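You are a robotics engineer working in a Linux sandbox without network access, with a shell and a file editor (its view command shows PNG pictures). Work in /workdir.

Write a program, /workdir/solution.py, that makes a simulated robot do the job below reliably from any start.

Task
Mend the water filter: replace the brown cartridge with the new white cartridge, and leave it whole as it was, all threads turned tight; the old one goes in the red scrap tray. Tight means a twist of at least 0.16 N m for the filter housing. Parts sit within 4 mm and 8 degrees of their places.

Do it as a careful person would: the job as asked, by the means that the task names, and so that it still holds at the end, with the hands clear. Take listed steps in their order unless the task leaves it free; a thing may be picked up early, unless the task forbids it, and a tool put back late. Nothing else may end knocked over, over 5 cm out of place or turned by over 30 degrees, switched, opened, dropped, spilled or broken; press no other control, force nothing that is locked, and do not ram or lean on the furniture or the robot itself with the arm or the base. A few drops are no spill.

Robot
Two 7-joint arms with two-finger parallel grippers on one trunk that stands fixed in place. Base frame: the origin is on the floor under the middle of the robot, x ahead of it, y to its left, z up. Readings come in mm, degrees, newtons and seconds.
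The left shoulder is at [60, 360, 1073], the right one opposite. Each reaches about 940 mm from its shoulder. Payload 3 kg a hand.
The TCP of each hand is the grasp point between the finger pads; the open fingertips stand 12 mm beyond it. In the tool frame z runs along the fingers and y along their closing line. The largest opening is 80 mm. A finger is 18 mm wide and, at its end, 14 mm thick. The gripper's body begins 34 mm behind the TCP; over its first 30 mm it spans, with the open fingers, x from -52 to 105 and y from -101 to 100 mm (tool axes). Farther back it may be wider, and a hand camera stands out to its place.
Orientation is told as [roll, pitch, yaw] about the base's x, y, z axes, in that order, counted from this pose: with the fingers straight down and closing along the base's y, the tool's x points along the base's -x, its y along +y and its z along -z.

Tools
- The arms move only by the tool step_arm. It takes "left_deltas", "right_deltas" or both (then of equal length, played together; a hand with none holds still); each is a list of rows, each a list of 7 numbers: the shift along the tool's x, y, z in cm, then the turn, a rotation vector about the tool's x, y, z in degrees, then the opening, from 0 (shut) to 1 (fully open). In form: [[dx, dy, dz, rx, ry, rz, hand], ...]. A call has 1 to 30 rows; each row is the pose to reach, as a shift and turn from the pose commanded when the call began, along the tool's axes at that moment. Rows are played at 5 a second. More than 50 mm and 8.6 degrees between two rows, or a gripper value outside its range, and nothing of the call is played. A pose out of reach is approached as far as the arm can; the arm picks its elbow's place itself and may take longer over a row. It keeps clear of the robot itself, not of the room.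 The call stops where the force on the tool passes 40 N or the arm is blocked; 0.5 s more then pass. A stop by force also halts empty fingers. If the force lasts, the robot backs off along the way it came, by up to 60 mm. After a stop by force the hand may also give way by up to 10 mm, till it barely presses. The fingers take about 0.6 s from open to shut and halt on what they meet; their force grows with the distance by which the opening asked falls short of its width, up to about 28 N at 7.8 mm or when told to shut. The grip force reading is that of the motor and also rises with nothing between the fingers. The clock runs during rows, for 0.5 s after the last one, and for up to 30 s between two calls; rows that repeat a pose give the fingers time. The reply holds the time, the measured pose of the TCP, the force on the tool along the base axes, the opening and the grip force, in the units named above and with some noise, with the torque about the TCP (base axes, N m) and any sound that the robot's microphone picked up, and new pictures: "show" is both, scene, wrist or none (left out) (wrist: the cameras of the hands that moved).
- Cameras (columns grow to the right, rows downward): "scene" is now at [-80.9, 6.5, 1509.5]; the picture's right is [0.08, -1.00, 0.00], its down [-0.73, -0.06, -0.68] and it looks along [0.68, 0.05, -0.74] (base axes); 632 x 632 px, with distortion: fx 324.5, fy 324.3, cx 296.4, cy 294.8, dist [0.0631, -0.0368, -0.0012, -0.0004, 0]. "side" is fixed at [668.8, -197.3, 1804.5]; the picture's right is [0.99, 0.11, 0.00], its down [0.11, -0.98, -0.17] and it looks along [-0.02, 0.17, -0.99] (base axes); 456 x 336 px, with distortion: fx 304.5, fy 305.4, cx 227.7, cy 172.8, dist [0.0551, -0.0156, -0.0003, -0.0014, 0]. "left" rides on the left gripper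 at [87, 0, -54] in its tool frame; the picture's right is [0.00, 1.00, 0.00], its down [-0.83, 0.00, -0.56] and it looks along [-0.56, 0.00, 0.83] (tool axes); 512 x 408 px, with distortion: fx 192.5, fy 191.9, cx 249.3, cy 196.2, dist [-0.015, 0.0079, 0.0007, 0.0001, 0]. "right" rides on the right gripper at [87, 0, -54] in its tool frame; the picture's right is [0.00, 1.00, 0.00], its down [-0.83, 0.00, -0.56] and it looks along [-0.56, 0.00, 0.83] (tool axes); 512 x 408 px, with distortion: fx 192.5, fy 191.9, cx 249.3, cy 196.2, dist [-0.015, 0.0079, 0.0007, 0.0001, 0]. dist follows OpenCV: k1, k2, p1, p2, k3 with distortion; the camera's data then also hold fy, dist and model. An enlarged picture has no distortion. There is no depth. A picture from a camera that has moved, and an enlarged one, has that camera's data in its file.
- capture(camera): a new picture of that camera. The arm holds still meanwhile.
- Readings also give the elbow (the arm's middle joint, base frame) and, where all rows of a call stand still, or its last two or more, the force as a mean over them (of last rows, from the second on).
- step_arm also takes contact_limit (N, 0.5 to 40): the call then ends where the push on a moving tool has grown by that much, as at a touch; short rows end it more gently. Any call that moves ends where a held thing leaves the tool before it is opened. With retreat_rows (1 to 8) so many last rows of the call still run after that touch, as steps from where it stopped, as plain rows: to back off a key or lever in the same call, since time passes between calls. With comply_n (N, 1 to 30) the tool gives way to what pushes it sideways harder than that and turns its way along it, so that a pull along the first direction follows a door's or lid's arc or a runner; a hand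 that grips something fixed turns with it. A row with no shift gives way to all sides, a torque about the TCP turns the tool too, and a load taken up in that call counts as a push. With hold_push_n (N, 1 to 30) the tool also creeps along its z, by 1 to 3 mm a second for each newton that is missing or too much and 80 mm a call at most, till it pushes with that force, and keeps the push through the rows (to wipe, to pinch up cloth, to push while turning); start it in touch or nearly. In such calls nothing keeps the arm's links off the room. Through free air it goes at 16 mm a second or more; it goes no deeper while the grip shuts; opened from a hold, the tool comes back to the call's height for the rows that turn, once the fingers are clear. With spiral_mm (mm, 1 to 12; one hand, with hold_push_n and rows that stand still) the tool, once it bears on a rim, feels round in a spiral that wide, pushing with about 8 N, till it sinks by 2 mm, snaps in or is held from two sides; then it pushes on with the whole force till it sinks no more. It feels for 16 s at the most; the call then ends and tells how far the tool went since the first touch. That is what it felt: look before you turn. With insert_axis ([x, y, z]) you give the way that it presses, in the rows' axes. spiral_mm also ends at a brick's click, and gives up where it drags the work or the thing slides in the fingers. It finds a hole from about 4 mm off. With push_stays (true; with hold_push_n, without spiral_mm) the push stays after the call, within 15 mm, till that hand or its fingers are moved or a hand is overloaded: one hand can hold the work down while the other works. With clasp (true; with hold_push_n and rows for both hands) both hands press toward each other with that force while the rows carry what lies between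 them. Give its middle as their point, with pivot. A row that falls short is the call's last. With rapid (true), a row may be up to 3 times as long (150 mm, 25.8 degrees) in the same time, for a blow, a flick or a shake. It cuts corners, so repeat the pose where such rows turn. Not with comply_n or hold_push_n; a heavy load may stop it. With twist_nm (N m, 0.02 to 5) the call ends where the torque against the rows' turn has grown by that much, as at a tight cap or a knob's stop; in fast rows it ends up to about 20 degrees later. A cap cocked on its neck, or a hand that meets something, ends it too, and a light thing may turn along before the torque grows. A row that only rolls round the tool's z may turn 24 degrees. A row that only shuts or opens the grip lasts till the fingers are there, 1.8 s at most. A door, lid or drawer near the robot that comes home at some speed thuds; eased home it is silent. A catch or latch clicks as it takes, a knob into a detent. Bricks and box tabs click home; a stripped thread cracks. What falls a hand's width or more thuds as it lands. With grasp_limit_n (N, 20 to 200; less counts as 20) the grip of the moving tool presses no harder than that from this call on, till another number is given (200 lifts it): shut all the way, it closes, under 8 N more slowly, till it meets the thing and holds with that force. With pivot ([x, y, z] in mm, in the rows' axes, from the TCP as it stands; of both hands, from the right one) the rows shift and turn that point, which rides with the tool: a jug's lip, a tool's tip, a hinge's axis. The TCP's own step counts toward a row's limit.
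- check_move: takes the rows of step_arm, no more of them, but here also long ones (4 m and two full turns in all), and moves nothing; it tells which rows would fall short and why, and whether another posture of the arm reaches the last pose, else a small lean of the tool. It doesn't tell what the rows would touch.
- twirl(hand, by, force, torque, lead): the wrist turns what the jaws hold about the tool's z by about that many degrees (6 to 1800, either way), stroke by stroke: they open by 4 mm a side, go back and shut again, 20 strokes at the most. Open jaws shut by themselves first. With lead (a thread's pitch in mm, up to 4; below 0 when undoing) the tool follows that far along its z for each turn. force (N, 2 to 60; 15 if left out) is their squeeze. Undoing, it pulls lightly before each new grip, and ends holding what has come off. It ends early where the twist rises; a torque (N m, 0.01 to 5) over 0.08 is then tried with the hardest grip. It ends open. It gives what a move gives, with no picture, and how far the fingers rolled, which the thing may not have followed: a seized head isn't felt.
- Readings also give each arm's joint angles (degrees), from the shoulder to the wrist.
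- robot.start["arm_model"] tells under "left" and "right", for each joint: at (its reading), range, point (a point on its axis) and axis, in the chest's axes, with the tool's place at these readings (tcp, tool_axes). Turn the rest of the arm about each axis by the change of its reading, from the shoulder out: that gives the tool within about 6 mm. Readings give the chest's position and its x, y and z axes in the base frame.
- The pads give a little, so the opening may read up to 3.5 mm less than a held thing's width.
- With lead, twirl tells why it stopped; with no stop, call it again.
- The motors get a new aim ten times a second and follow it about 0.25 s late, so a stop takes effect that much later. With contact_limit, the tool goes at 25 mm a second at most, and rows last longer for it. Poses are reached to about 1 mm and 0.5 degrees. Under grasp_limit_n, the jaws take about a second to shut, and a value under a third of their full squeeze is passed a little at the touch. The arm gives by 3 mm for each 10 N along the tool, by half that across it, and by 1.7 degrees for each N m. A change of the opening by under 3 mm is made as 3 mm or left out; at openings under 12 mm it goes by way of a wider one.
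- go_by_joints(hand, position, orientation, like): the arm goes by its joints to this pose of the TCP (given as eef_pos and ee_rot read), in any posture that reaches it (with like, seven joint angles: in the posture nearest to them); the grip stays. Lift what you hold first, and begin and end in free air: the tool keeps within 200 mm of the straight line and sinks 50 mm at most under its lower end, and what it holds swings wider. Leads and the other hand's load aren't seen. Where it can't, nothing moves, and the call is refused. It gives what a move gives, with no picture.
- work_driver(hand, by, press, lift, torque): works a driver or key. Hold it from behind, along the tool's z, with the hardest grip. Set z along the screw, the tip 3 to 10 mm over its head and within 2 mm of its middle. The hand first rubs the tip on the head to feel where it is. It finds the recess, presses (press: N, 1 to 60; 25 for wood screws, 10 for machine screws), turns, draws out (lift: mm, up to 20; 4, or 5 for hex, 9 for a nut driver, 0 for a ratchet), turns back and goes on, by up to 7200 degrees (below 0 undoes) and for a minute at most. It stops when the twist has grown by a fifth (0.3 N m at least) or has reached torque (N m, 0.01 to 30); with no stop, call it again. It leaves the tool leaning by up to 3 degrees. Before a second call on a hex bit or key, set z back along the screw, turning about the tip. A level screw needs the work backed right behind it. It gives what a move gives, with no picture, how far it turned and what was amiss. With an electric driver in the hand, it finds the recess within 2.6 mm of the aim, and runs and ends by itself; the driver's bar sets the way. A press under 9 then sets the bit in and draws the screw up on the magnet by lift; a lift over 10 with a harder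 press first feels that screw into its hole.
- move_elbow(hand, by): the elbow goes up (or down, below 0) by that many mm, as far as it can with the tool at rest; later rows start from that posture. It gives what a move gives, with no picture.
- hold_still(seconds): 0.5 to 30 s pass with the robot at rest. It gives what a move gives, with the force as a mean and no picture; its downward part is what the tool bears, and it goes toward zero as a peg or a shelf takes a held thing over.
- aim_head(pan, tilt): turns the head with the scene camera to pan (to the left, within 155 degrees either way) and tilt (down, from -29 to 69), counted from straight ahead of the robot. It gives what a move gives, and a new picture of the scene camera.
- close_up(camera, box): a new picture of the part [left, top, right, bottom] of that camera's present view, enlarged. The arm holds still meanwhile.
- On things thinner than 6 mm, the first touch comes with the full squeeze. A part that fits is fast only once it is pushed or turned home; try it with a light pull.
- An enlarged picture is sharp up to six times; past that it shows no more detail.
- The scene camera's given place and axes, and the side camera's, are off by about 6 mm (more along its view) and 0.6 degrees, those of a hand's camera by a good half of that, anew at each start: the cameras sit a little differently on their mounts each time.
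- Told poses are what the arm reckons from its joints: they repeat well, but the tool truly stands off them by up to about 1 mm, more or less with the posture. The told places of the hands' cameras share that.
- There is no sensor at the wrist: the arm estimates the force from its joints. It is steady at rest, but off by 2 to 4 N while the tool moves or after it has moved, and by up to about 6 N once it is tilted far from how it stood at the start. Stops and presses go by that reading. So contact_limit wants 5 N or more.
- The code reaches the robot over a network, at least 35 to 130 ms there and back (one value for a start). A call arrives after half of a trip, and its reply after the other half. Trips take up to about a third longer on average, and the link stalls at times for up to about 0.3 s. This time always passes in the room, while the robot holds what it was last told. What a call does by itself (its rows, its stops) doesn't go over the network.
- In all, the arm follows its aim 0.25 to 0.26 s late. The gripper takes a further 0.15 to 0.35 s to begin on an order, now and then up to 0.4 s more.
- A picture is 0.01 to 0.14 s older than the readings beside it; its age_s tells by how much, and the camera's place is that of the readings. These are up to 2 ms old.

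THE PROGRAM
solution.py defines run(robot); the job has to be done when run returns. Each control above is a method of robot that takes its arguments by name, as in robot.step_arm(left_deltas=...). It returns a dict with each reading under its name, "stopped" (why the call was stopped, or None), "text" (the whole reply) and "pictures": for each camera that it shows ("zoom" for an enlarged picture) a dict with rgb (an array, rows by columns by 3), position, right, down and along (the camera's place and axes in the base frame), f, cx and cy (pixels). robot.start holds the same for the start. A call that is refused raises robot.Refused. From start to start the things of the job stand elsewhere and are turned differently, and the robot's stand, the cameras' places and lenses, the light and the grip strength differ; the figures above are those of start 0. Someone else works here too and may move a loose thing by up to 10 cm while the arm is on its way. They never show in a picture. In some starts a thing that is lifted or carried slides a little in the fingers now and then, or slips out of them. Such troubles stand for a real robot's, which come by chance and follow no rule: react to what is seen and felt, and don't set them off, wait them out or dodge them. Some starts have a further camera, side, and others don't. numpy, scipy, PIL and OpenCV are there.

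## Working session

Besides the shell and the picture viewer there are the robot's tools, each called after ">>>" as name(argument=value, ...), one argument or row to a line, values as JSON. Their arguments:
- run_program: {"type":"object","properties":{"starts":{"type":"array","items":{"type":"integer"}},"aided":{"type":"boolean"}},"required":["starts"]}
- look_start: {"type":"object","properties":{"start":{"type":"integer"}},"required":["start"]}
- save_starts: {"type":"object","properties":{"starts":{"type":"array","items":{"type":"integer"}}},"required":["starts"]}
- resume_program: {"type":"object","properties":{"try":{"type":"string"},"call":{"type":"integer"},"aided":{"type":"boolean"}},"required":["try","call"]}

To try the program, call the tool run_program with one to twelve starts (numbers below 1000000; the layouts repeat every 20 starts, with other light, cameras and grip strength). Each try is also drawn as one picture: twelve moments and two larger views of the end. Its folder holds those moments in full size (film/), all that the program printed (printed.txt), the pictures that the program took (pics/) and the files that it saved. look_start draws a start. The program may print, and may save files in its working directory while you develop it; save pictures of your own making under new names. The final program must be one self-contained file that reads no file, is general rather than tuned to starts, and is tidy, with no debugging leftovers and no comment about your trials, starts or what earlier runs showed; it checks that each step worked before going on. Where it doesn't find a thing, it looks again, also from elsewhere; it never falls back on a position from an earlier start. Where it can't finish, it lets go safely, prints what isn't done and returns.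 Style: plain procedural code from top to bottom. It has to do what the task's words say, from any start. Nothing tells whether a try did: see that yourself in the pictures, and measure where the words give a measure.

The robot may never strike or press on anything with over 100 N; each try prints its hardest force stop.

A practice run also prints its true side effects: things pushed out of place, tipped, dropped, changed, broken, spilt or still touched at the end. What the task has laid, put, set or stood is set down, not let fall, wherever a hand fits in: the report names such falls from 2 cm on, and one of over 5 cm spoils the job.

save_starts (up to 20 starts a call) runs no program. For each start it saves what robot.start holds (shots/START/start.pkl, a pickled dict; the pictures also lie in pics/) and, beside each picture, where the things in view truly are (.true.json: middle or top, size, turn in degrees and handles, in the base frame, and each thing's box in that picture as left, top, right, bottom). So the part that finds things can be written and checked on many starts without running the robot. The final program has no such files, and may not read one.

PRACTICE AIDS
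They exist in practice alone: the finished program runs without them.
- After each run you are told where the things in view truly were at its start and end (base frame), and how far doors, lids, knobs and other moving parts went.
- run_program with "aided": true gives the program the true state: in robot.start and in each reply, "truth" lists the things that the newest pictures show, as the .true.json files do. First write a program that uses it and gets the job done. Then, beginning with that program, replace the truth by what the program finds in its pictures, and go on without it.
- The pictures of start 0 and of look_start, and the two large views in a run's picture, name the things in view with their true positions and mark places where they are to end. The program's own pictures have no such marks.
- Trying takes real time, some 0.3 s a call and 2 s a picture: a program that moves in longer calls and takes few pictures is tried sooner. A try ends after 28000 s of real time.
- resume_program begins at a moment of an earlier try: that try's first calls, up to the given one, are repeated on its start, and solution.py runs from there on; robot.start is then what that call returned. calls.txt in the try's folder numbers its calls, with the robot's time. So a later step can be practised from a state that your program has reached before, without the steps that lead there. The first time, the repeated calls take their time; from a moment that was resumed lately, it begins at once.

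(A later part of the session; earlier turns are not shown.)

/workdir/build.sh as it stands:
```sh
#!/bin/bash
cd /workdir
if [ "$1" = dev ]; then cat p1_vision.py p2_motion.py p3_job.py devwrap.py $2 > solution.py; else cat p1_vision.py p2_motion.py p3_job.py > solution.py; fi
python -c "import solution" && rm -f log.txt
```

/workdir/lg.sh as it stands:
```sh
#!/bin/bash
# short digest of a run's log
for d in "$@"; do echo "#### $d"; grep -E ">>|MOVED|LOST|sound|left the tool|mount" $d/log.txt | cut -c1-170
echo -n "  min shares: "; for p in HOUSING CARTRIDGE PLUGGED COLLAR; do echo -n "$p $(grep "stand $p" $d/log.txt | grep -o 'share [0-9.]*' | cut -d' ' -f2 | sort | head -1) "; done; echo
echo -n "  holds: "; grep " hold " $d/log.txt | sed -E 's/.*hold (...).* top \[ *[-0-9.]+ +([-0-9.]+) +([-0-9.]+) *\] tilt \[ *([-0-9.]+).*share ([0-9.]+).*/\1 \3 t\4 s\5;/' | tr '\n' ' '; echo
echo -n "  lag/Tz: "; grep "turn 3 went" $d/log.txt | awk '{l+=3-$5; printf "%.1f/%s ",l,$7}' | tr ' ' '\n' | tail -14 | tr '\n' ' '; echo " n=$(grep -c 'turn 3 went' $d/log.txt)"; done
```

```bash
cd /workdir && cat p1_vision.py
```

```text
import cv2
import numpy as np
from scipy.optimize import least_squares
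from scipy.spatial.transform import Rotation

UP = np.array([0.0, 0.0, 1.0])
TABLE = 750.0
TRAY_FLOOR = TABLE + 4.0
SEAT = TABLE + 31.0

# The parts are round. Heights count along the axis from the part's top, in mm.
# rims:  (radius, height, flat end that it borders: 1 top / -1 bottom / 0 none, 1 if it borders the side)
# paint: (radius, height, flat end that it lies on, 1 if it lies on the side, 1 has the part's colour / -1 has not)
# rests: (lean in degrees, height of the top) for each way in which it can rest on a flat top
# width, depth: the grip's opening, and how far under the top it grips
HOUSING = {
    'length': 141.0, 'radius': 31.0, 'width': 56.0, 'depth': 24.0, 'colour': 'blue', 'rests': [(0, 141), (91, 28.6)],
    'rims': [(28.6, 0, 1, 1), (17.7, 0, 1, 0), (28.5, -30.7, 0, 1), (31, -141, -1, 1)],
    'paint': [(23, 0, 1, 0, 1), (28.5, -10, 0, 1, 1), (28.5, -26, 0, 1, 1), (31, -136, 0, 1, 1), (36, 0, 1, 0, -1)]}
CARTRIDGE = {
    'length': 115.0, 'radius': 20.5, 'width': 41.5, 'depth': 28.0, 'colour': 'blue', 'rests': [(0, 115), (90, 20.5)],
    'rims': [(20.5, 0, 1, 1), (7, 0, 1, 0), (20.5, -7.5, 0, 1), (20.5, -115, -1, 1), (7, -115, -1, 0)],
    'paint': [(14, 0, 1, 0, 1), (20.5, -3.5, 0, 1, 1), (20.5, -22, 0, 1, -1), (20.5, -90, 0, 1, -1),
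              (20.5, -111.5, 0, 1, 1), (14, -115, -1, 0, 1), (28, 0, 1, 0, -1)]}
PLUGGED = {
    'length': 115.0, 'radius': 20.5, 'width': 41.5, 'depth': 12.0, 'colour': 'blue', 'rests': [(0, 115), (90, 20.5)],
    'rims': [(20.5, 0, 1, 1), (15.4, 4, 1, 1), (7.8, 18.7, 1, 1), (20.5, -7.5, 0, 1), (20.5, -115, -1, 1)],
    'paint': [(18.3, 0, 0, 1, 1), (20.5, -3.5, 0, 1, 1), (20.5, -22, 0, 1, -1), (20.5, -90, 0, 1, -1),
              (20.5, -111.5, 0, 1, 1), (8.5, 11, 0, 1, -1), (28, 0, 1, 0, -1)]}
STOPPER = {
    'length': 30.5, 'radius': 15.4, 'width': 17.0, 'depth': 1.5,
    'rims': [(7.8, 0, 1, 1), (15.4, -14.5, 0, 1), (15.4, -18.5, -1, 1)], 'paint': []}
COLLAR = {
    'length': 0.0, 'radius': 28.5, 'colour': 'dark', 'rests': [(0, 0)],
    'rims': [(28.5, -0.3, 0, 1), (27.9, 5.5, 0, 1), (26.8, 13.5, 0, 1), (22.7, 12, 0, 1)],
    'paint': [(28.2, 2.6, 0, 1, 1), (32, 0, 0, 1, -1), (27.3, 9.5, 0, 1, -1)]}
# Outlines from the filter's seat, x toward the tap.
BASE_OUTLINE = [(-57, -55, -3), (105, -55, -3), (105, 55, -3), (-57, 55, -3), (-57, -55, -3)]
TAP_OUTLINE = [(85, 0, 8), (85, 0, 40), (85, 0, 70), (94, 0, 89), (115, 0, 96), (136, 0, 89), (145, 0, 70)]
# The red tray's rim from the middle of its floor.
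TRAY_OUTLINE = [(-80, -55, 31), (80, -55, 31), (80, 55, 31), (-80, 55, 31), (-80, -55, 31)]


def unit(v):
    return v / np.maximum(np.linalg.norm(v, axis=-1, keepdims=True), 1e-9)


def turned(degrees):
    return Rotation.from_rotvec(degrees, degrees=True).as_matrix()


def lean(up):
    return np.degrees(np.arccos(np.clip(up[2], -1, 1)))


def make_view(picture, mount=(0, 0, 0, 0, 0, 0)):
    """A picture as a pinhole view, with the camera's place put right by its mount error."""
    rgb = np.ascontiguousarray(picture['rgb'])
    f, centre = float(picture['f']), np.array([picture['cx'], picture['cy']], float)
    if picture.get('dist') is not None:
        plain = np.array([[f, 0, centre[0]], [0, f, centre[1]], [0, 0, 1]])
        lens = plain.copy()
        lens[1, 1] = picture.get('fy', f)
        rgb = cv2.undistort(rgb, lens, np.array(picture['dist'], float), None, plain)
    axes = Rotation.from_matrix(np.column_stack([picture[k] for k in ('right', 'down', 'along')])).as_matrix()
    mount = np.array(mount, float)
    view = {'rgb': rgb, 'f': f, 'centre': centre,
            'eye': np.array(picture['position'], float) + axes @ mount[:3], 'axes': axes @ turned(mount[3:])}

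    logs = np.log(cv2.GaussianBlur(rgb.astype(np.float32), (0, 0), 1.1) + 10)
    gx, gy = (cv2.Sobel(logs, cv2.CV_32F, i, 1 - i) / 8 for i in (1, 0))
    energy = (gx * gx + gy * gy).sum(2)
    view['logs'] = logs
    view['grain'] = max(float(np.sqrt(np.percentile(energy, 35))), 0.003)
    view['edges'] = (np.dstack([(gx * gx - gy * gy).sum(2), 2 * (gx * gy).sum(2)])
                     / (energy + (0.015 + 2 * view['grain']) ** 2)[..., None])
    bright = logs[..., 1] >= np.percentile(logs[..., 1], 70)
    view['tint'] = logs - logs[..., 1:2] - np.median((logs - logs[..., 1:2])[bright], axis=0)
    view['blue'] = np.clip((view['tint'][..., 2] - 0.08) / 0.14, 0, 1)
    view['dark'] = np.clip(np.percentile(logs[..., 1], 85) - logs[..., 1] - 0.8, 0, 1)
    return view


def pixels(view, points):
    d = (points - view['eye']) @ view['axes']
    return view['centre'] + view['f'] * d[..., :2] / np.maximum(d[..., 2:], 1.0)


def on_level(view, uv, height):
    """Where the rays through these pixels meet a level plane."""
    rays = np.concatenate([(uv - view['centre']) / view['f'], np.ones_like(uv[..., :1])], -1) @ view['axes'].T
    return view['eye'] + rays * (height - view['eye'][2]) / np.minimum(rays[..., 2:], -1e-3)


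def lookup(image, uv):
    """The image's values at these pixels; zero outside it."""
    flat = uv.reshape(-1, 2).astype(np.float32)
    padded = np.concatenate([flat, np.zeros((-len(flat) % 1024, 2), np.float32)]).reshape(-1, 1024, 2)
    values = cv2.remap(image, padded, None, cv2.INTER_LINEAR)
    return values.reshape((-1,) + image.shape[2:])[:len(flat)].reshape(uv.shape[:-1] + image.shape[2:])


def circles(view, rows, tops, ups, count):
    """For N poses, points round each row's circle: place, pixel, outward direction in the picture, and if seen."""
    rows = np.array(rows, float)
    radius, height, end, side = (rows[None, :, None, i] for i in range(4))
    to_eye = view['eye'] - tops
    over = (to_eye * ups).sum(1)
    toward = to_eye - ups * over[:, None]
    away = np.linalg.norm(toward, axis=1)
    toward = unit(toward + 1e-6)
    across = np.cross(ups, toward)
    angle = np.linspace(0, 2 * np.pi, count, endpoint=False)
    cos, sin = np.cos(angle)[None, :, None], np.sin(angle)[None, :, None]
    radial = (cos * toward[:, None] + sin * across[:, None])[:, None]
    tangent = (cos * across[:, None] - sin * toward[:, None])[:, None]
    points = tops[:, None, None] + height[..., None] * ups[:, None, None] + radius[..., None] * radial
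    uv = pixels(view, points)
    normal = unit(pixels(view, points + 0.5 * tangent) - uv)[..., ::-1] * (1, -1)
    side_seen = (side > 0) & (away[:, None, None] * np.cos(angle) > radius + 0.05 * away[:, None, None])
    end_seen = end * (over[:, None, None] - height) > 0.1 * away[:, None, None]
    return points, uv, normal, side_seen | end_seen


def edge_match(edges, uv, normal):
    """1 where a clear edge runs across this direction, -1 where one runs along it, 0 where there is none."""
    field = lookup(edges, uv)
    return field[..., 0] * (normal[..., 0] ** 2 - normal[..., 1] ** 2) + field[..., 1] * 2 * normal[..., 0] * normal[..., 1]


def pose_scores(view, part, tops, ups, slack):
    """How well the part matches the picture at each pose (0 to about 1), when it may be off by slack mm."""
    reach = np.median(np.linalg.norm(tops - view['eye'], axis=1))
    blur = max(0.5 * slack * view['f'] / reach, 0.7)
    edges = cv2.GaussianBlur(view['edges'], (0, 0), blur) * max(1.0, blur / 2.0)
    scores = []
    for i in range(0, len(tops), 3000):
        chunk = tops[i:i + 3000], ups[i:i + 3000]
        _, uv, normal, seen = circles(view, part['rims'], *chunk, 24)
        score = (edge_match(edges, uv, normal) * seen).sum((1, 2)) / np.maximum(seen.sum((1, 2)), 1)
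        if part['paint']:
            _, uv, _, seen = circles(view, part['paint'], *chunk, 12)
            colour = lookup(view[part['colour']], uv)
            wanted = np.array(part['paint'])[None, :, None, 4] > 0
            hit, miss = ((colour * seen * w).sum((1, 2)) / np.maximum((seen * w).sum((1, 2)), 1) for w in (wanted, ~wanted))
            score = np.maximum(score, 0) * (0.25 + 0.75 * np.clip(hit - 0.7 * miss, 0, 1))
        scores.append(score)
    return np.concatenate(scores)


def fit_pose(view, part, top, up, freedom):
    """Moves a nearly right pose onto the rims in the picture.

    Each row of freedom is a shift (mm) and a turn about the top (degrees) by which the pose may well be off.
    Gives the top, the axis and the share of the rims that lies on edges.
    """
    def moved(x):
        change = x @ freedom
        return top + change[:3], turned(change[3:])

    x, share = np.zeros(len(freedom)), 0.0
    for width in (6.0, 4.0, 2.5):
        origin, turn = moved(x)
        points, uv, normal, seen = circles(view, part['rims'], origin[None], (turn @ up)[None], 72)
        points, uv, normal = points[seen], uv[seen], normal[seen]
        steps = np.arange(-8, 8.1, 0.5)
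        profile = lookup(view['logs'], uv[:, None] + steps[None, :, None] * normal[:, None])
        slope = 2 * np.linalg.norm(np.gradient(profile, axis=1), axis=2)
        peak = np.zeros(slope.shape, bool)
        peak[:, 2:-2] = (slope[:, 2:-2] >= slope[:, 1:-3]) & (slope[:, 2:-2] > slope[:, 3:-1])
        best = (peak * np.sqrt(slope) * np.exp(-(steps / width) ** 2)).argmax(1)
        index = np.arange(len(best))
        good = peak[index, best] & (slope[index, best] > 0.006 + 2.2 * view['grain']) & (profile.min((1, 2)) > 0)
        if good.sum() < 12:
            return top, up, 0.0
        around = np.clip(best[:, None] + np.arange(-2, 3), 0, len(steps) - 1)
        weight = slope[index[:, None], around] ** 4 + 1e-12
        offset = (weight * steps[around]).sum(1) / weight.sum(1)
        found, normal, model = (uv + offset[:, None] * normal)[good], normal[good], (points[good] - origin) @ turn

        def misfit(x):
            origin, turn = moved(x)
            return np.append(((pixels(view, origin + model @ turn.T) - found) * normal).sum(1), 0.7 * x)

        result = least_squares(misfit, x, loss='cauchy', f_scale=0.3 * width, max_nfev=25)
        x = result.x
        share = float((np.abs(result.fun[:-len(x)]) < 1.3).sum() / len(good))
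    origin, turn = moved(x)
    return origin, turn @ up, share


def grid(*ranges):
    return np.stack(np.meshgrid(*ranges, indexing='ij'), -1).reshape(-1, len(ranges))


def span(half, step):
    n = int(np.ceil(half / step))
    return np.arange(-n, n + 1) * step


def fit_standing(view, part, guess, reach, rise=0.0):
    """An upright part within reach (sideways) and rise (up or down) of a guess: its top, its axis and the fit's share."""
    top = np.array(guess, float)
    for half, height, step in ((reach, rise, 2.0), (2.0, min(rise, 2.0), 0.7)):
        tops = top + grid(span(half, step), span(half, step), span(height, step))
        top = tops[pose_scores(view, part, tops, np.tile(UP, (len(tops), 1)), step).argmax()]
    return fit_pose(view, part, top, UP, np.diag([3, 3, rise, 0, 0, 0])[:3])


def fit_free(view, part, top, up):
    """A part that may lean or lie, near a guess: its top, its axis and the fit's share."""
    scatter = np.random.default_rng(0).normal(size=(2, 3000, 3))
    for spread in (5, 4, 3, 2, 1.4, 1):
        tops = top + spread * scatter[0]
        ups = unit(tops - (top - part['length'] * up + spread * scatter[1]))
        best = np.argsort(-pose_scores(view, part, tops, ups, spread))[:10]
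        top, up = tops[best].mean(0), unit(ups[best].mean(0))
    return fit_pose(view, part, top, up, 3 * np.eye(6))


def plainest(fits):
    """Of fits with ever more freedom, the first that is about as good as the best."""
    return next(fit for fit in fits if fit[2] > max(other[2] for other in fits) - 0.1)


def fit_mount(pictures, part, guess):
    """A hand camera's mount error, from its pictures of one upright part: the error, the part's top, the misfit in mm."""
    told = [make_view(picture) for picture in pictures]
    x = np.concatenate([np.zeros(6), guess])
    for reach, rise in ((14, 10), (2, 2)):
        seen = []
        for picture in pictures:
            view = make_view(picture, x[:6])
            top, _, share = fit_standing(view, part, x[6:], reach, rise)
            seen.append((top - view['eye']) @ view['axes'] if share > 0.35 else None)
        if sum(q is not None for q in seen) < 3:
            return np.zeros(6), guess, np.inf

        def misfit(x):
            errors = []
            for view, q in zip(told, seen):
                if q is not None:
                    e = ((x[6:] - view['eye']) @ view['axes'] - x[:3]) @ turned(x[3:6]) - q
                    errors.append(e - 0.6 * unit(q) * (e @ unit(q)))
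            return np.concatenate(errors + [0.2 * x[:3] / 4, 0.2 * x[3:6] / 0.4, [0.2 * (x[8] - guess[2]) / 0.5]])

        result = least_squares(misfit, x, loss='soft_l1', f_scale=0.4)
        x = result.x
    return x[:6], x[6:], float(np.abs(result.fun[:-7]).max())


def search_standing(view, part, centre, half):
    """The best match for an upright part within a level rectangle round a guess of its top: the top and its score."""
    tops = centre + grid(span(half[0], 5), span(half[1], 5), [0])
    scores = pose_scores(view, part, tops, np.tile(UP, (len(tops), 1)), 5)
    return tops[scores.argmax()], scores.max()


def search_anyhow(view, part, spots):
    """The best match for a part that stands or lies with its middle over one of these spots: top, axis and score."""
    coloured = cv2.dilate(view[part['colour']], np.ones((5, 5)))
    tops, ups = [], []
    for tilt, height in part['rests']:
        for yaw in range(0, 360, 12 if tilt else 360):
            up = turned([0, 0, yaw]) @ turned([0, tilt, 0]) @ UP
            top = spots + 0.5 * part['length'] * up * (1, 1, 0) + height * UP
            tops.append(top[lookup(coloured, pixels(view, top)) > 0.5] if tilt else top)
            ups.append(np.tile(up, (len(tops[-1]), 1)))
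    tops, ups = np.vstack(tops), np.vstack(ups)
    scores = pose_scores(view, part, tops, ups, 5)
    return tops[scores.argmax()], ups[scores.argmax()], scores.max()


def match_outline(view, lines, origin, tries, slack):
    """The best of these level shifts and turns (x, y, yaw) for a thing with straight edges: its origin and x axis."""
    starts, steps = np.vstack([line[:-1] for line in lines]), np.vstack([np.diff(line, axis=0) for line in lines])
    outline = starts + np.linspace(0.1, 0.9, 12)[:, None, None] * steps
    edges = cv2.GaussianBlur(view['edges'], (0, 0), slack * view['f'] / np.linalg.norm(origin - view['eye']))
    origins, turns = origin + tries * (1, 1, 0), turned(tries * (0, 0, 1))
    uv, ahead = (pixels(view, origins[:, None, None] + np.einsum('nij,abj->nabi', turns, points))
                 for points in (outline, outline + unit(steps)))
    best = edge_match(edges, uv, unit(ahead - uv)[..., ::-1] * (1, -1)).mean((1, 2)).argmax()
    return origins[best], turns[best][:, 0]


def find_tap(view, seat):
    """The direction in which the tap stands from the filter's seat."""
    return match_outline(view, [BASE_OUTLINE, TAP_OUTLINE], seat, grid([0], [0], np.arange(0, 360, 2)), 3)[1]


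def find_red_tray(view):
    """The middle of the red tray's floor, or None."""
    red = ((view['tint'].sum(2) > 0.42) & (view['tint'][..., 0] > 0.35) & (view['logs'][..., 0] > 3.2)).astype(np.uint8)
    _, labels, stats, _ = cv2.connectedComponentsWithStats(cv2.morphologyEx(red, cv2.MORPH_OPEN, np.ones((3, 3))))
    for label in 1 + np.argsort(-stats[1:, cv2.CC_STAT_AREA])[:4]:
        uv = np.argwhere(labels == label)[:, ::-1].astype(float)
        box = cv2.boxPoints(cv2.minAreaRect(on_level(view, uv, TABLE + 19)[:, :2].astype(np.float32)))
        short, long = sorted((box[1] - box[0], box[2] - box[1]), key=np.linalg.norm)
        if 90 < np.linalg.norm(short) < 160 and 140 < np.linalg.norm(long) < 210:
            tries = grid(span(9, 1), span(9, 1), np.degrees(np.arctan2(long[1], long[0])) + span(4, 1))
            return match_outline(view, [TRAY_OUTLINE], np.append(box.mean(0), TRAY_FLOOR), tries, 1.5)[0]
    return None


def bare_table(view, near):
    """Points of the table top, how far each lies from the nearest thing or edge, and from the table's sides."""
    xs, ys = np.arange(250, 1000, 4.0), np.arange(-640, 760, 4.0)
    points = grid(xs, ys, [TABLE]).reshape(len(xs), len(ys), 3)
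    logs = lookup(view['logs'], pixels(view, points))
    slope = np.hypot(*(np.linalg.norm(g, axis=2) for g in np.gradient(logs, axis=(0, 1))))
    tint = lookup(view['tint'], pixels(view, points))
    plain = (slope < 0.03 + 2 * view['grain']) & (logs.min(2) > 1) & (np.abs(tint).max(2) < 0.35)
    room = 4 * cv2.distanceTransform(np.pad(plain, 1).astype(np.uint8), cv2.DIST_L2, 5)[1:-1, 1:-1]
    _, labels = cv2.connectedComponents((room > 14).astype(np.uint8))
    close = np.linalg.norm(points[..., :2] - near[:2], axis=2) < 200
    top = labels == 1 + np.bincount(labels[close], minlength=2)[1:].argmax()
    sides = points[top][:, 1].min(), points[top][:, 1].max()
    return points[top], room[top], np.minimum(points[top][:, 1] - sides[0], sides[1] - points[top][:, 1]) + 14


def fit_held(view, part, top, up, place, closing):
    """A part between the pads, which may have slid down or swung about their line: its top, axis and the fit's share."""
    fits = []
    for may_swing in (0, 1):
        near_top, near_up = top, up
        for slides, swing, step in ((np.arange(-10, 41, 2), 30, 2.0), (span(2, 0.7), 2, 0.7)):
            tries = grid(slides, span(1.4, 0.7), span(may_swing * swing, step))
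            swings = turned(tries[:, 2:] * closing)
            tops = place + swings @ (near_top - place) - tries[:, :1] * UP + tries[:, 1:2] * closing
            best = (pose_scores(view, part, tops, swings @ near_up, step) - 0.002 * np.linalg.norm(tries, axis=1)).argmax()
            near_top, near_up = tops[best], swings[best] @ near_up
        freedom = [[*UP, 0, 0, 0], [*closing, 0, 0, 0], [*np.cross(np.radians(closing), near_top - place), *closing]]
        fits.append(fit_pose(view, part, near_top, near_up, np.array(freedom)))
    if max(fit[2] for fit in fits) < 0.6:
        fits.append(fit_free(view, part, near_top, near_up))
    return plainest(fits)
```

```bash
cd /workdir && ./build.sh dev && wc -l solution.py
```

```text
1126 solution.py
```

>>> run_program(
  starts=[1,3,6,9,34,37],
  aided=true,
)

```text
start 1: the program ran to its end; ended at 367 s after 259 calls; force stops 0; side effects: none; picture: runs/016_start1/film.png
truly, at the start (base frame, mm): water filter base middle [734.0, -31.0, 815.0], turned -98.0 degrees; white cartridge middle [754.0, 229.0, 811.0], turned -80.0 degrees; cartridge stopper middle [732.0, 15.0, 899.0], turned -98.0 degrees; filter housing middle [732.0, 15.0, 852.0], turned -98.0 degrees; brown cartridge middle [732.0, 15.0, 838.0], turned -98.0 degrees; filter scrap top [724.0, -345.0, 754.0], turned -106.0 degrees; red scrap tray middle [724.0, -345.0, 767.0], turned -106.0 degrees; water filter leaflet middle [949.0, -281.0, 883.0], turned -91.0 degrees; teal tray middle [754.0, 229.0, 756.0], turned -80.0 degrees
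truly, at the end (base frame, mm): water filter base middle [732.0, -31.0, 815.0], turned -102.0 degrees; white cartridge middle [734.0, 15.0, 838.0], turned -69.0 degrees; cartridge stopper middle [734.0, 15.0, 899.0], turned -131.0 degrees; filter housing middle [733.0, 14.0, 852.0], turned -8.0 degrees; brown cartridge middle [722.0, -345.0, 811.0], turned -127.0 degrees; filter scrap top [724.0, -344.0, 754.0], turned -106.0 degrees
The housing is tight, at a twist of about 0.26 N m.
The filter is mended.

start 3: the program ran to its end; ended at 372 s after 263 calls; force stops 0; side effects: none; picture: runs/016_start3/film.png
truly, at the start (base frame, mm): water filter base middle [735.0, 8.0, 815.0], turned -93.0 degrees; white cartridge middle [714.0, 278.0, 811.0], turned -103.0 degrees; cartridge stopper middle [729.0, 52.0, 899.0], turned -93.0 degrees; filter housing middle [729.0, 52.0, 852.0], turned -93.0 degrees; brown cartridge middle [729.0, 52.0, 838.0], turned -93.0 degrees; filter scrap top [708.0, -236.0, 754.0], turned -71.0 degrees; teal tray middle [714.0, 278.0, 756.0], turned -103.0 degrees
truly, at the end (base frame, mm): water filter base middle [730.0, 7.0, 815.0], turned -100.0 degrees; white cartridge middle [730.0, 52.0, 838.0], turned -80.0 degrees; cartridge stopper middle [730.0, 51.0, 899.0], turned -130.0 degrees; filter housing middle [730.0, 52.0, 852.0], turned -2.0 degrees; brown cartridge middle [706.0, -237.0, 811.0], turned -123.0 degrees; filter scrap top [708.0, -236.0, 754.0], turned -71.0 degrees
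The housing is tight, at a twist of about 0.43 N m.
The filter is mended.

start 6: the program ran to its end; ended at 370 s after 269 calls; force stops 0; side effects: none; picture: runs/016_start6/film.png
truly, at the start (base frame, mm): water filter base middle [578.0, 17.0, 815.0], turned -73.0 degrees; white cartridge middle [613.0, 339.0, 811.0], turned -105.0 degrees; cartridge stopper middle [557.0, 57.0, 899.0], turned -73.0 degrees; filter housing middle [557.0, 57.0, 852.0], turned -73.0 degrees; brown cartridge middle [557.0, 57.0, 838.0], turned -73.0 degrees; filter scrap top [607.0, -232.0, 754.0], turned -77.0 degrees; red scrap tray middle [607.0, -232.0, 767.0], turned -77.0 degrees; water filter leaflet middle [822.0, -159.0, 883.0], turned -87.0 degrees
truly, at the end (base frame, mm): water filter base middle [577.0, 18.0, 815.0], turned -73.0 degrees; white cartridge middle [557.0, 58.0, 838.0], turned -90.0 degrees; cartridge stopper middle [557.0, 58.0, 899.0], turned -60.0 degrees; filter housing middle [556.0, 58.0, 852.0], turned 32.0 degrees; brown cartridge middle [606.0, -233.0, 811.0], turned -58.0 degrees; filter scrap top [608.0, -232.0, 754.0], turned -77.0 degrees; teal tray middle [614.0, 339.0, 756.0], turned -105.0 degrees; red scrap tray middle [608.0, -232.0, 767.0], turned -77.0 degrees
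Could not set the new cartridge on the filter: the new cartridge slipped out.
The housing is tight, at a twist of about 0.37 N m.
The filter is mended.

start 9: the program ran to its end; ended at 347 s after 254 calls; force stops 0; side effects: none; picture: runs/016_start9/film.png
truly, at the start (base frame, mm): water filter base middle [669.0, 36.0, 815.0], turned -50.0 degrees; white cartridge middle [655.0, 330.0, 811.0], turned -102.0 degrees; cartridge stopper middle [633.0, 65.0, 899.0], turned -50.0 degrees; filter housing middle [633.0, 65.0, 852.0], turned -50.0 degrees; brown cartridge middle [633.0, 65.0, 838.0], turned -50.0 degrees; filter scrap top [667.0, -205.0, 754.0], turned -92.0 degrees; teal tray middle [655.0, 330.0, 756.0], turned -102.0 degrees; red scrap tray middle [667.0, -205.0, 767.0], turned -92.0 degrees
truly, at the end (base frame, mm): water filter base middle [665.0, 32.0, 815.0], turned -58.0 degrees; white cartridge middle [634.0, 66.0, 838.0], turned -110.0 degrees; cartridge stopper middle [634.0, 66.0, 899.0], turned -58.0 degrees; filter housing middle [634.0, 65.0, 852.0], turned 37.0 degrees; brown cartridge middle [667.0, -204.0, 811.0], turned -50.0 degrees; filter scrap top [667.0, -205.0, 754.0], turned -92.0 degrees
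The housing is tight, at a twist of about 0.24 N m.
The filter is mended.

start 34: the program ran to its end; ended at 384 s after 291 calls; force stops 0; side effects: none; picture: runs/016_start34/film.png
truly, at the start (base frame, mm): water filter base middle [731.0, 12.0, 815.0], turned -78.0 degrees; white cartridge middle [757.0, 330.0, 811.0], turned -87.0 degrees; cartridge stopper middle [713.0, 54.0, 899.0], turned -78.0 degrees; filter housing middle [713.0, 54.0, 852.0], turned -78.0 degrees; brown cartridge middle [713.0, 54.0, 838.0], turned -78.0 degrees; filter scrap top [705.0, -242.0, 754.0], turned -69.0 degrees; red scrap tray middle [705.0, -242.0, 767.0], turned -69.0 degrees
truly, at the end (base frame, mm): water filter base middle [730.0, 12.0, 815.0], turned -80.0 degrees; white cartridge middle [714.0, 53.0, 838.0], turned -90.0 degrees; cartridge stopper middle [714.0, 53.0, 899.0], turned -46.0 degrees; filter housing middle [714.0, 54.0, 852.0], turned 26.0 degrees; brown cartridge middle [703.0, -242.0, 811.0], turned -51.0 degrees; filter scrap top [706.0, -242.0, 754.0], turned -69.0 degrees
Could not put the old cartridge in the red tray: the old cartridge slipped out.
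Could not set the new cartridge on the filter: the new cartridge slipped out.
The housing is tight, at a twist of about 0.38 N m.
The filter is mended.

start 37: the program ran to its end; ended at 357 s after 261 calls; force stops 0; side effects: none; picture: runs/016_start37/film.png
truly, at the start (base frame, mm): water filter base middle [724.0, 2.0, 815.0], turned -107.0 degrees; white cartridge middle [720.0, 287.0, 811.0], turned -127.0 degrees; cartridge stopper middle [729.0, 47.0, 899.0], turned -107.0 degrees; filter housing middle [729.0, 47.0, 852.0], turned -107.0 degrees; brown cartridge middle [729.0, 47.0, 838.0], turned -107.0 degrees; filter scrap top [690.0, -279.0, 754.0], turned -107.0 degrees; red scrap tray middle [690.0, -279.0, 767.0], turned -107.0 degrees; teal tray middle [720.0, 287.0, 756.0], turned -127.0 degrees
truly, at the end (base frame, mm): water filter base middle [723.0, 3.0, 815.0], turned -107.0 degrees; white cartridge middle [728.0, 48.0, 838.0], turned -96.0 degrees; cartridge stopper middle [728.0, 48.0, 899.0], turned -122.0 degrees; filter housing middle [728.0, 48.0, 852.0], turned -8.0 degrees; brown cartridge middle [688.0, -279.0, 811.0], turned -122.0 degrees; filter scrap top [691.0, -278.0, 754.0], turned -107.0 degrees
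The housing is tight, at a twist of about 0.30 N m.
The filter is mended.
```

```bash
cd /workdir && ./lg.sh runs/016_start* 2>&1 | cut -c1-330
```

```text
#### runs/016_start1
[11]   mount [ 1.3  3.3 -3.1 -0.1  0.  -0. ] [732.2  15.4 921.9] 0.09 err [0.2 0.4]
[113]   mount [ 1.9 -2.9 -9.6  0.1 -0.1 -0.1] [732.   14.5 895.9] 0.31 err [-0.  -0.5]
[257] >> The housing is tight, at a twist of about 0.26 N m.
[259] >> The filter is mended.
  min shares: HOUSING 0.77 CARTRIDGE 0.56 PLUGGED 0.43 COLLAR 0.85 
  holds: HOU -23.5 t-0.3 s0.70; HOU -23.5 t0.2 s0.64; STO -1.7 t0.1 s0.90; STO -1.1 t-0. s0.91; CAR -27.7 t0.2 s0.76; CAR -27.2 t0.3 s0.73; PLU -9.6 t0.4 s0.71; PLU -9.6 t0.2 s0.69; HOU -23.1 t-0.2 s0.70; HOU -23.6 t0.1 s0.70; 
  lag/Tz: -0.1/-0.23 0.1/-0.22 0.0/-0.32 0.0/-0.22 0.3/-0.09 0.3/-0.03 0.3/-0.01 0.4/0.09 0.2/0.04 0.5/0.22 0.4/0.26 0.3/0.28 0.4/0.31 0.2/0.23  n=26
#### runs/016_start3
[13]   mount [ 0.4 -5.5  4.8  0.1  0.   0. ] [729.3  52.6 922.1] 0.07 err [0.3 0.6]
[118]   mount [-1.3 -2.2  5.1  0.  -0.   0. ] [729.1  52.1 896.1] 0.11 err [ 0.1 -0.9]
[261]   MOVED 366.1 water filter base [736.   8. 815.] [730.   7. 815.] tilt 0 yaw -100.0
[261] >> The housing is tight, at a twist of about 0.43 N m.
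[263] >> The filter is mended.
  min shares: HOUSING 0.84 CARTRIDGE 0.56 PLUGGED 0.43 COLLAR 0.74 
  holds: HOU -24.4 t-0.5 s0.86; HOU -23.5 t-0. s0.77; STO -0.5 t-0.3 s0.99; STO -0.1 t0.4 s0.98; CAR -27. t0.1 s0.89; CAR -26.6 t-0.4 s0.78; PLU -10.5 t-0.1 s0.74; PLU -10.4 t0.2 s0.77; HOU -23.6 t-0.6 s0.84; HOU -22.3 t-0.3 s0.80; 
  lag/Tz: 0.1/0.09 0.4/0.03 0.2/0.19 0.2/0.16 0.2/0.23 0.6/0.23 0.5/0.39 0.5/0.29 0.7/0.33 0.9/0.26 0.7/0.34 -0.0/0.12 0.9/0.39 1.2/0.63  n=28
#### runs/016_start34
[11]   mount [ 1.  -3.1 -7.7  0.1 -0.1 -0.1] [714.3  54.1 922. ] 0.24 err [1.3 0.1]
[114]   mount [-1.9  4.6  9.4 -0.1  0.   0. ] [713.7  53.3 896.1] 0.24 err [-0.3 -0.7]
[124]   stop 170.5 stopped in row 7 (right hand): the held thing left the tool; the commanded pose 
[124]   let go old cartridge 170.5 foot [713.5  53.2 868.4] [-0.5, -0.5, 0.7] LOST
[128]   LOST state [('white car', [757.0, 330.0, 811.0], 0), ('cartridge', [757.0, 330.0, 872.0], 0), ('filter ho', [633.0, 184.0, 820.0], 0), ('brown car', [714.0, 54.0,
[128] >> Could not put the old cartridge in the red tray: the old cartridge slipped out.
[165]   stop 227.5 stopped in row 5 (left hand): the held thing left the tool; the commanded pose i
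[165]   let go new cartridge 227.5 foot [755.5 330.2 815. ] [-1.1, 0.4, -0.2] LOST
[168]   MOVED 231.3 white cartridge [757. 330. 811.] [759. 336. 811.] tilt 0 yaw -87.0
[168]   MOVED 231.3 cartridge stopper [757. 330. 872.] [759. 336. 872.] tilt 0 yaw -44.0
[169]   LOST state [('white car', [759.0, 336.0, 811.0], 0), ('cartridge', [759.0, 336.0, 872.0], 0), ('filter ho', [633.0, 184.0, 820.0], 0), ('brown car', [703.0, -242.
[169] >> Could not set the new cartridge on the filter: the new cartridge slipped out.
[289] >> The housing is tight, at a twist of about 0.38 N m.
[291] >> The filter is mended.
  min shares: HOUSING 0.82 CARTRIDGE 0.63 PLUGGED 0.40 COLLAR 0.89 
  holds: HOU -22.9 t-0.3 s0.80; HOU -22.7 t0.4 s0.69; STO -0.4 t0.1 s0.92; STO -0.8 t-0.2 s0.96; CAR -27.1 t-0.1 s0.82; CAR -27.3 t0.5 s0.86; PLU -11.6 t0.6 s0.58; PLU -10.8 t0.1 s0.62; HOU -23.8 t-0.1 s0.72; HOU -23.4 t-0.3 s0.74; 
  lag/Tz: 0.1/0.04 -0.1/-0.03 -0.2/0.01 0.1/-0.07 -0.0/-0.03 -0.0/0.06 -0.1/-0.02 -0.0/0.08 -0.0/0.13 0.2/0.22 0.1/0.27 0.1/0.30 0.3/0.38 0.5/0.46  n=23
#### runs/016_start37
[13]   mount [ 0.8 -3.9 -2.7  0.1  0.   0. ] [728.6  47.5 922. ] 0.22 err [-0.4  0.5]
[118]   mount [-1.8 -0.1  2.9 -0.  -0.   0. ] [728.8  48.3 896. ] 0.40 err [0.8 0.3]
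[259] >> The housing is tight, at a twist of about 0.30 N m.
[261] >> The filter is mended.
  min shares: HOUSING 0.81 CARTRIDGE 0.57 PLUGGED 0.43 COLLAR 0.86 
  holds: HOU -23.4 t-0.5 s0.82; HOU -23.3 t0.1 s0.83; STO -0.9 t0.3 s0.94; STO 2.1 t-0.3 s0.93; CAR -26.9 t0.6 s0.80; CAR -27.2 t0.1 s0.78; PLU -11.4 t0.5 s0.75; PLU -11.3 t-0. s0.69; HOU -23.2 t-0.3 s0.76; HOU -22. t-0.2 s0.81; 
  lag/Tz: 0.0/-0.20 0.3/-0.11 0.1/0.00 -0.1/-0.25 -0.1/-0.20 0.1/-0.02 0.2/0.14 0.3/-0.05 0.4/0.17 0.4/0.10 0.6/0.16 0.5/0.14 0.6/0.31 0.3/0.22  n=24
#### runs/016_start6
[13]   mount [-3.2 -0.3  1.3  0.  -0.1  0. ] [556.4  56.  922. ] 0.20 err [-0.6 -1. ]
[114]   mount [ 0.1 -4.1  1.9  0.1 -0.  -0. ] [556.7  58.1 896.1] 0.08 err [0.7 0.1]
[148]   stop 211.8 stopped in row 5 (left hand): the held thing left the tool; the commanded pose i
[148]   let go new cartridge 211.8 foot [611.7 338.1 815.3] [0.9, 1.9, -2.4] LOST
[152]   LOST state [('white car', [615.0, 339.0, 811.0], 0), ('cartridge', [615.0, 338.0, 872.0], 0), ('filter ho', [498.0, 204.0, 820.0], 0), ('brown car', [606.0, -233.
[152] >> Could not set the new cartridge on the filter: the new cartridge slipped out.
[267] >> The housing is tight, at a twist of about 0.37 N m.
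[269] >> The filter is mended.
  min shares: HOUSING 0.80 CARTRIDGE 0.56 PLUGGED 0.37 COLLAR 0.87 
  holds: HOU -23.7 t0.1 s0.68; HOU -23.7 t0.6 s0.84; STO -0.5 t-0.1 s0.90; STO -1.1 t0.1 s0.96; CAR -27.5 t0.2 s0.81; CAR -27.1 t0.2 s0.80; PLU -11.8 t0.3 s0.76; PLU -11.7 t0.5 s0.73; HOU -23.9 t-0.5 s0.82; HOU -23.9 t-0.4 s0.72; 
  lag/Tz: 0.1/0.14 0.3/0.11 0.0/0.13 0.2/0.08 0.2/0.15 -0.1/0.13 0.1/0.07 0.2/0.01 0.2/0.15 0.3/0.18 0.3/0.21 0.5/0.27 0.3/0.45 0.6/0.52  n=21
#### runs/016_start9
[13]   mount [-1.7 -0.3 -1.9  0.  -0.   0. ] [633.7  65.2 922. ] 0.14 err [0.7 0.2]
[111]   mount [ 4.2  0.6  0.8 -0.   0.1  0. ] [634.3  63.4 896. ] 0.12 err [ 0.3 -1.6]
[252]   MOVED 342.7 water filter base [669.  37. 815.] [665.  32. 815.] tilt 0 yaw -58.0
[252] >> The housing is tight, at a twist of about 0.24 N m.
[254] >> The filter is mended.
  min shares: HOUSING 0.77 CARTRIDGE 0.61 PLUGGED 0.43 COLLAR 0.81 
  holds: HOU -23. t0.1 s0.74; HOU -23.1 t0.1 s0.85; STO -1.1 t0.8 s0.87; STO 0.1 t-0.6 s0.93; CAR -27.1 t-0.1 s0.76; CAR -26.7 t-0.2 s0.74; PLU -10.6 t0.8 s0.69; PLU -10.2 t-0.2 s0.74; HOU -23.6 t-0.1 s0.81; HOU -23.7 t-0.1 s0.74; 
  lag/Tz: 0.2/-0.04 -0.0/-0.01 -0.0/0.00 0.2/0.10 0.3/0.09 0.5/0.04 0.3/0.16 0.5/0.20 0.5/0.17 0.5/0.30 -0.0/0.06 0.4/0.27 0.4/0.22 0.5/0.21  n=27
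```

```bash
cd /workdir; for s in 1 3 9 34; do echo "### $s"; grep -E "turn |grip housing" runs/016_start$s/log.txt | tail -22 | cut -c1-150; done
```

```text
### 1
[232]   turn 3 went 3.0 Tz 0.02 [1.3, -0.8, -1.2]
[233]   turn 3 went 3.0 Tz 0.00 [0.1, -0.1, 1.0]
[234]   turn 3 went 2.9 Tz 0.00 [1.9, -1.2, -0.2]
[235]   turn 3 went 3.2 Tz 0.01 [0.0, 0.6, -1.8]
[236]   turn 3 went 2.9 Tz 0.01 [1.0, -0.2, 0.3]
[237]   turn 3 went 2.8 Tz -0.04 [-0.1, 1.7, 1.4]
[238]   turn 3 went 2.9 Tz -0.05 [-0.4, 0.3, -0.2]
[239]   turn 3 went 3.1 Tz -0.10 [-0.4, 0.0, -0.4]
[240]   turn 3 went 3.2 Tz -0.23 [0.5, 0.5, -2.3]
[241]   turn 3 went 2.8 Tz -0.22 [0.6, 0.9, -1.6]
[242]   turn 3 went 3.1 Tz -0.32 [1.0, 0.9, -0.2]
[243]   turn 3 went 3.0 Tz -0.22 [0.6, 2.4, -0.4]
[244]   turn 3 went 2.7 Tz -0.09 [0.8, 1.2, 1.1]
[245]   turn 3 went 3.0 Tz -0.03 [1.9, 0.5, 0.7]
[246]   turn 3 went 3.0 Tz -0.01 [0.1, -0.3, -0.2]
[247]   turn 3 went 2.9 Tz 0.09 [-0.6, 1.7, -0.1]
[248]   turn 3 went 3.2 Tz 0.04 [2.5, 0.9, -0.4]
[249]   turn 3 went 2.7 Tz 0.22 [0.6, 0.2, -1.9]
[250]   turn 3 went 3.1 Tz 0.26 [-0.5, -2.0, -3.5]
[251]   turn 3 went 3.1 Tz 0.28 [0.7, -0.6, -2.8]
[252]   turn 3 went 2.9 Tz 0.31 [2.3, -0.2, -3.2]
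[253]   turn 3 went 3.2 Tz 0.23 [1.3, 0.0, -4.3]
### 3
[236]   turn 3 went 2.7 Tz 0.08 [-1.1, 0.6, 1.6]
[237]   turn 3 went 3.3 Tz 0.02 [-0.4, -0.2, 1.1]
[238]   turn 3 went 3.2 Tz 0.05 [-0.3, 0.1, 1.4]
[239]   turn 3 went 2.9 Tz 0.02 [-0.7, 0.5, 1.2]
[240]   turn 3 went 3.1 Tz 0.04 [-0.4, -0.2, 1.4]
[241]   turn 3 went 2.6 Tz -0.07 [0.8, -0.6, 0.6]
[242]   turn 3 went 3.2 Tz -0.04 [1.0, 0.2, 0.6]
[243]   turn 3 went 2.8 Tz 0.14 [0.0, 0.2, 0.4]
[244]   turn 3 went 3.3 Tz 0.09 [0.5, 0.2, 0.8]
[245]   turn 3 went 2.7 Tz 0.03 [1.8, -0.1, 1.6]
[246]   turn 3 went 3.2 Tz 0.19 [1.2, 0.8, 1.5]
[247]   turn 3 went 3.0 Tz 0.16 [1.0, 0.6, 1.5]
[248]   turn 3 went 3.0 Tz 0.23 [0.7, -0.1, 0.8]
[249]   turn 3 went 2.6 Tz 0.23 [0.4, -1.0, -0.9]
[250]   turn 3 went 3.1 Tz 0.39 [1.3, -1.4, -1.7]
[251]   turn 3 went 3.0 Tz 0.29 [0.4, 3.1, -2.7]
[252]   turn 3 went 2.8 Tz 0.33 [-0.7, 3.4, -2.2]
[253]   turn 3 went 2.8 Tz 0.26 [-0.8, 2.9, -2.5]
[254]   turn 3 went 3.2 Tz 0.34 [-1.6, 3.1, -2.0]
[255]   turn 3 went 3.7 Tz 0.12 [1.6, -0.7, -2.5]
[256]   turn 3 went 2.1 Tz 0.39 [0.5, -0.3, -2.9]
[257]   turn 3 went 2.7 Tz 0.63 [0.9, 0.6, -2.2]
### 9
[227]   turn 3 went 3.2 Tz 0.02 [1.9, -0.4, -0.8]
[228]   turn 3 went 2.7 Tz 0.06 [2.0, -1.8, -0.1]
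[229]   turn 3 went 3.1 Tz -0.01 [1.2, -1.0, 0.4]
[230]   turn 3 went 3.2 Tz -0.07 [1.2, -0.5, 0.4]
[231]   turn 3 went 3.2 Tz -0.06 [0.7, -1.5, 0.8]
[232]   turn 3 went 2.7 Tz -0.01 [0.4, -1.3, 0.8]
[233]   turn 3 went 3.1 Tz -0.03 [-0.4, 0.0, 0.3]
[234]   turn 3 went 3.1 Tz 0.02 [-0.5, -0.2, 0.6]
[235]   turn 3 went 2.7 Tz -0.04 [-1.5, -2.2, 0.2]
[236]   turn 3 went 3.2 Tz -0.01 [-0.8, -1.7, 0.5]
[237]   turn 3 went 3.0 Tz 0.00 [-0.3, -1.1, 0.8]
[238]   turn 3 went 2.8 Tz 0.10 [-1.0, -1.8, 1.0]
[239]   turn 3 went 2.9 Tz 0.09 [-0.6, -1.7, 1.6]
[240]   turn 3 went 2.8 Tz 0.04 [-0.4, -1.4, 0.8]
[241]   turn 3 went 3.2 Tz 0.16 [0.6, -1.9, -2.3]
[242]   turn 3 went 2.8 Tz 0.20 [-0.4, -1.7, -2.9]
[243]   turn 3 went 3.0 Tz 0.17 [0.9, -1.6, -3.2]
[244]   turn 3 went 3.0 Tz 0.30 [1.2, -1.5, -3.1]
[245]   turn 3 went 3.5 Tz 0.06 [0.3, -2.1, -2.3]
[246]   turn 3 went 2.6 Tz 0.27 [-0.1, -2.1, -2.7]
[247]   turn 3 went 3.0 Tz 0.22 [-0.2, -2.6, -2.6]
[248]   turn 3 went 2.9 Tz 0.21 [0.5, -2.1, -3.0]
### 34
[264]   turn 3 went 2.7 Tz -0.08 [-1.6, -1.3, -0.3]
[265]   turn 3 went 3.3 Tz -0.08 [-0.5, -0.6, -1.3]
[266]   turn 3 went 2.9 Tz 0.00 [0.5, 0.3, -1.1]
[267]   turn 3 went 3.2 Tz -0.03 [-0.6, 0.7, -0.2]
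[268]   turn 3 went 2.9 Tz -0.04 [-0.3, -0.2, -0.2]
[269]   turn 3 went 3.0 Tz 0.10 [-0.3, 0.3, 0.1]
[270]   turn 3 went 3.2 Tz 0.07 [-0.7, 0.3, 0.0]
[271]   turn 3 went 2.7 Tz 0.06 [-0.8, 0.5, -1.9]
[272]   turn 3 went 2.9 Tz 0.04 [-0.7, 0.5, -2.6]
[273]   turn 3 went 3.2 Tz -0.03 [-0.9, -0.4, -2.6]
[274]   turn 3 went 3.1 Tz 0.01 [-0.4, -0.7, -2.6]
[275]   turn 3 went 2.7 Tz -0.07 [0.2, -1.2, -2.7]
[276]   turn 3 went 3.1 Tz -0.03 [0.3, -0.4, -2.5]
[277]   turn 3 went 3.0 Tz 0.06 [3.7, -1.3, -3.0]
[278]   turn 3 went 3.1 Tz -0.02 [3.9, -2.0, -3.4]
[279]   turn 3 went 2.9 Tz 0.08 [4.5, -0.8, -4.0]
[280]   turn 3 went 3.0 Tz 0.13 [4.4, -0.3, -4.5]
[281]   turn 3 went 2.8 Tz 0.22 [1.3, -0.3, -3.9]
[282]   turn 3 went 3.1 Tz 0.27 [2.8, -2.6, -4.4]
[283]   turn 3 went 3.0 Tz 0.30 [3.0, -2.8, -3.8]
[284]   turn 3 went 2.8 Tz 0.38 [2.6, -3.3, -3.5]
[285]   turn 3 went 2.8 Tz 0.46 [2.5, -3.6, -2.6]
```

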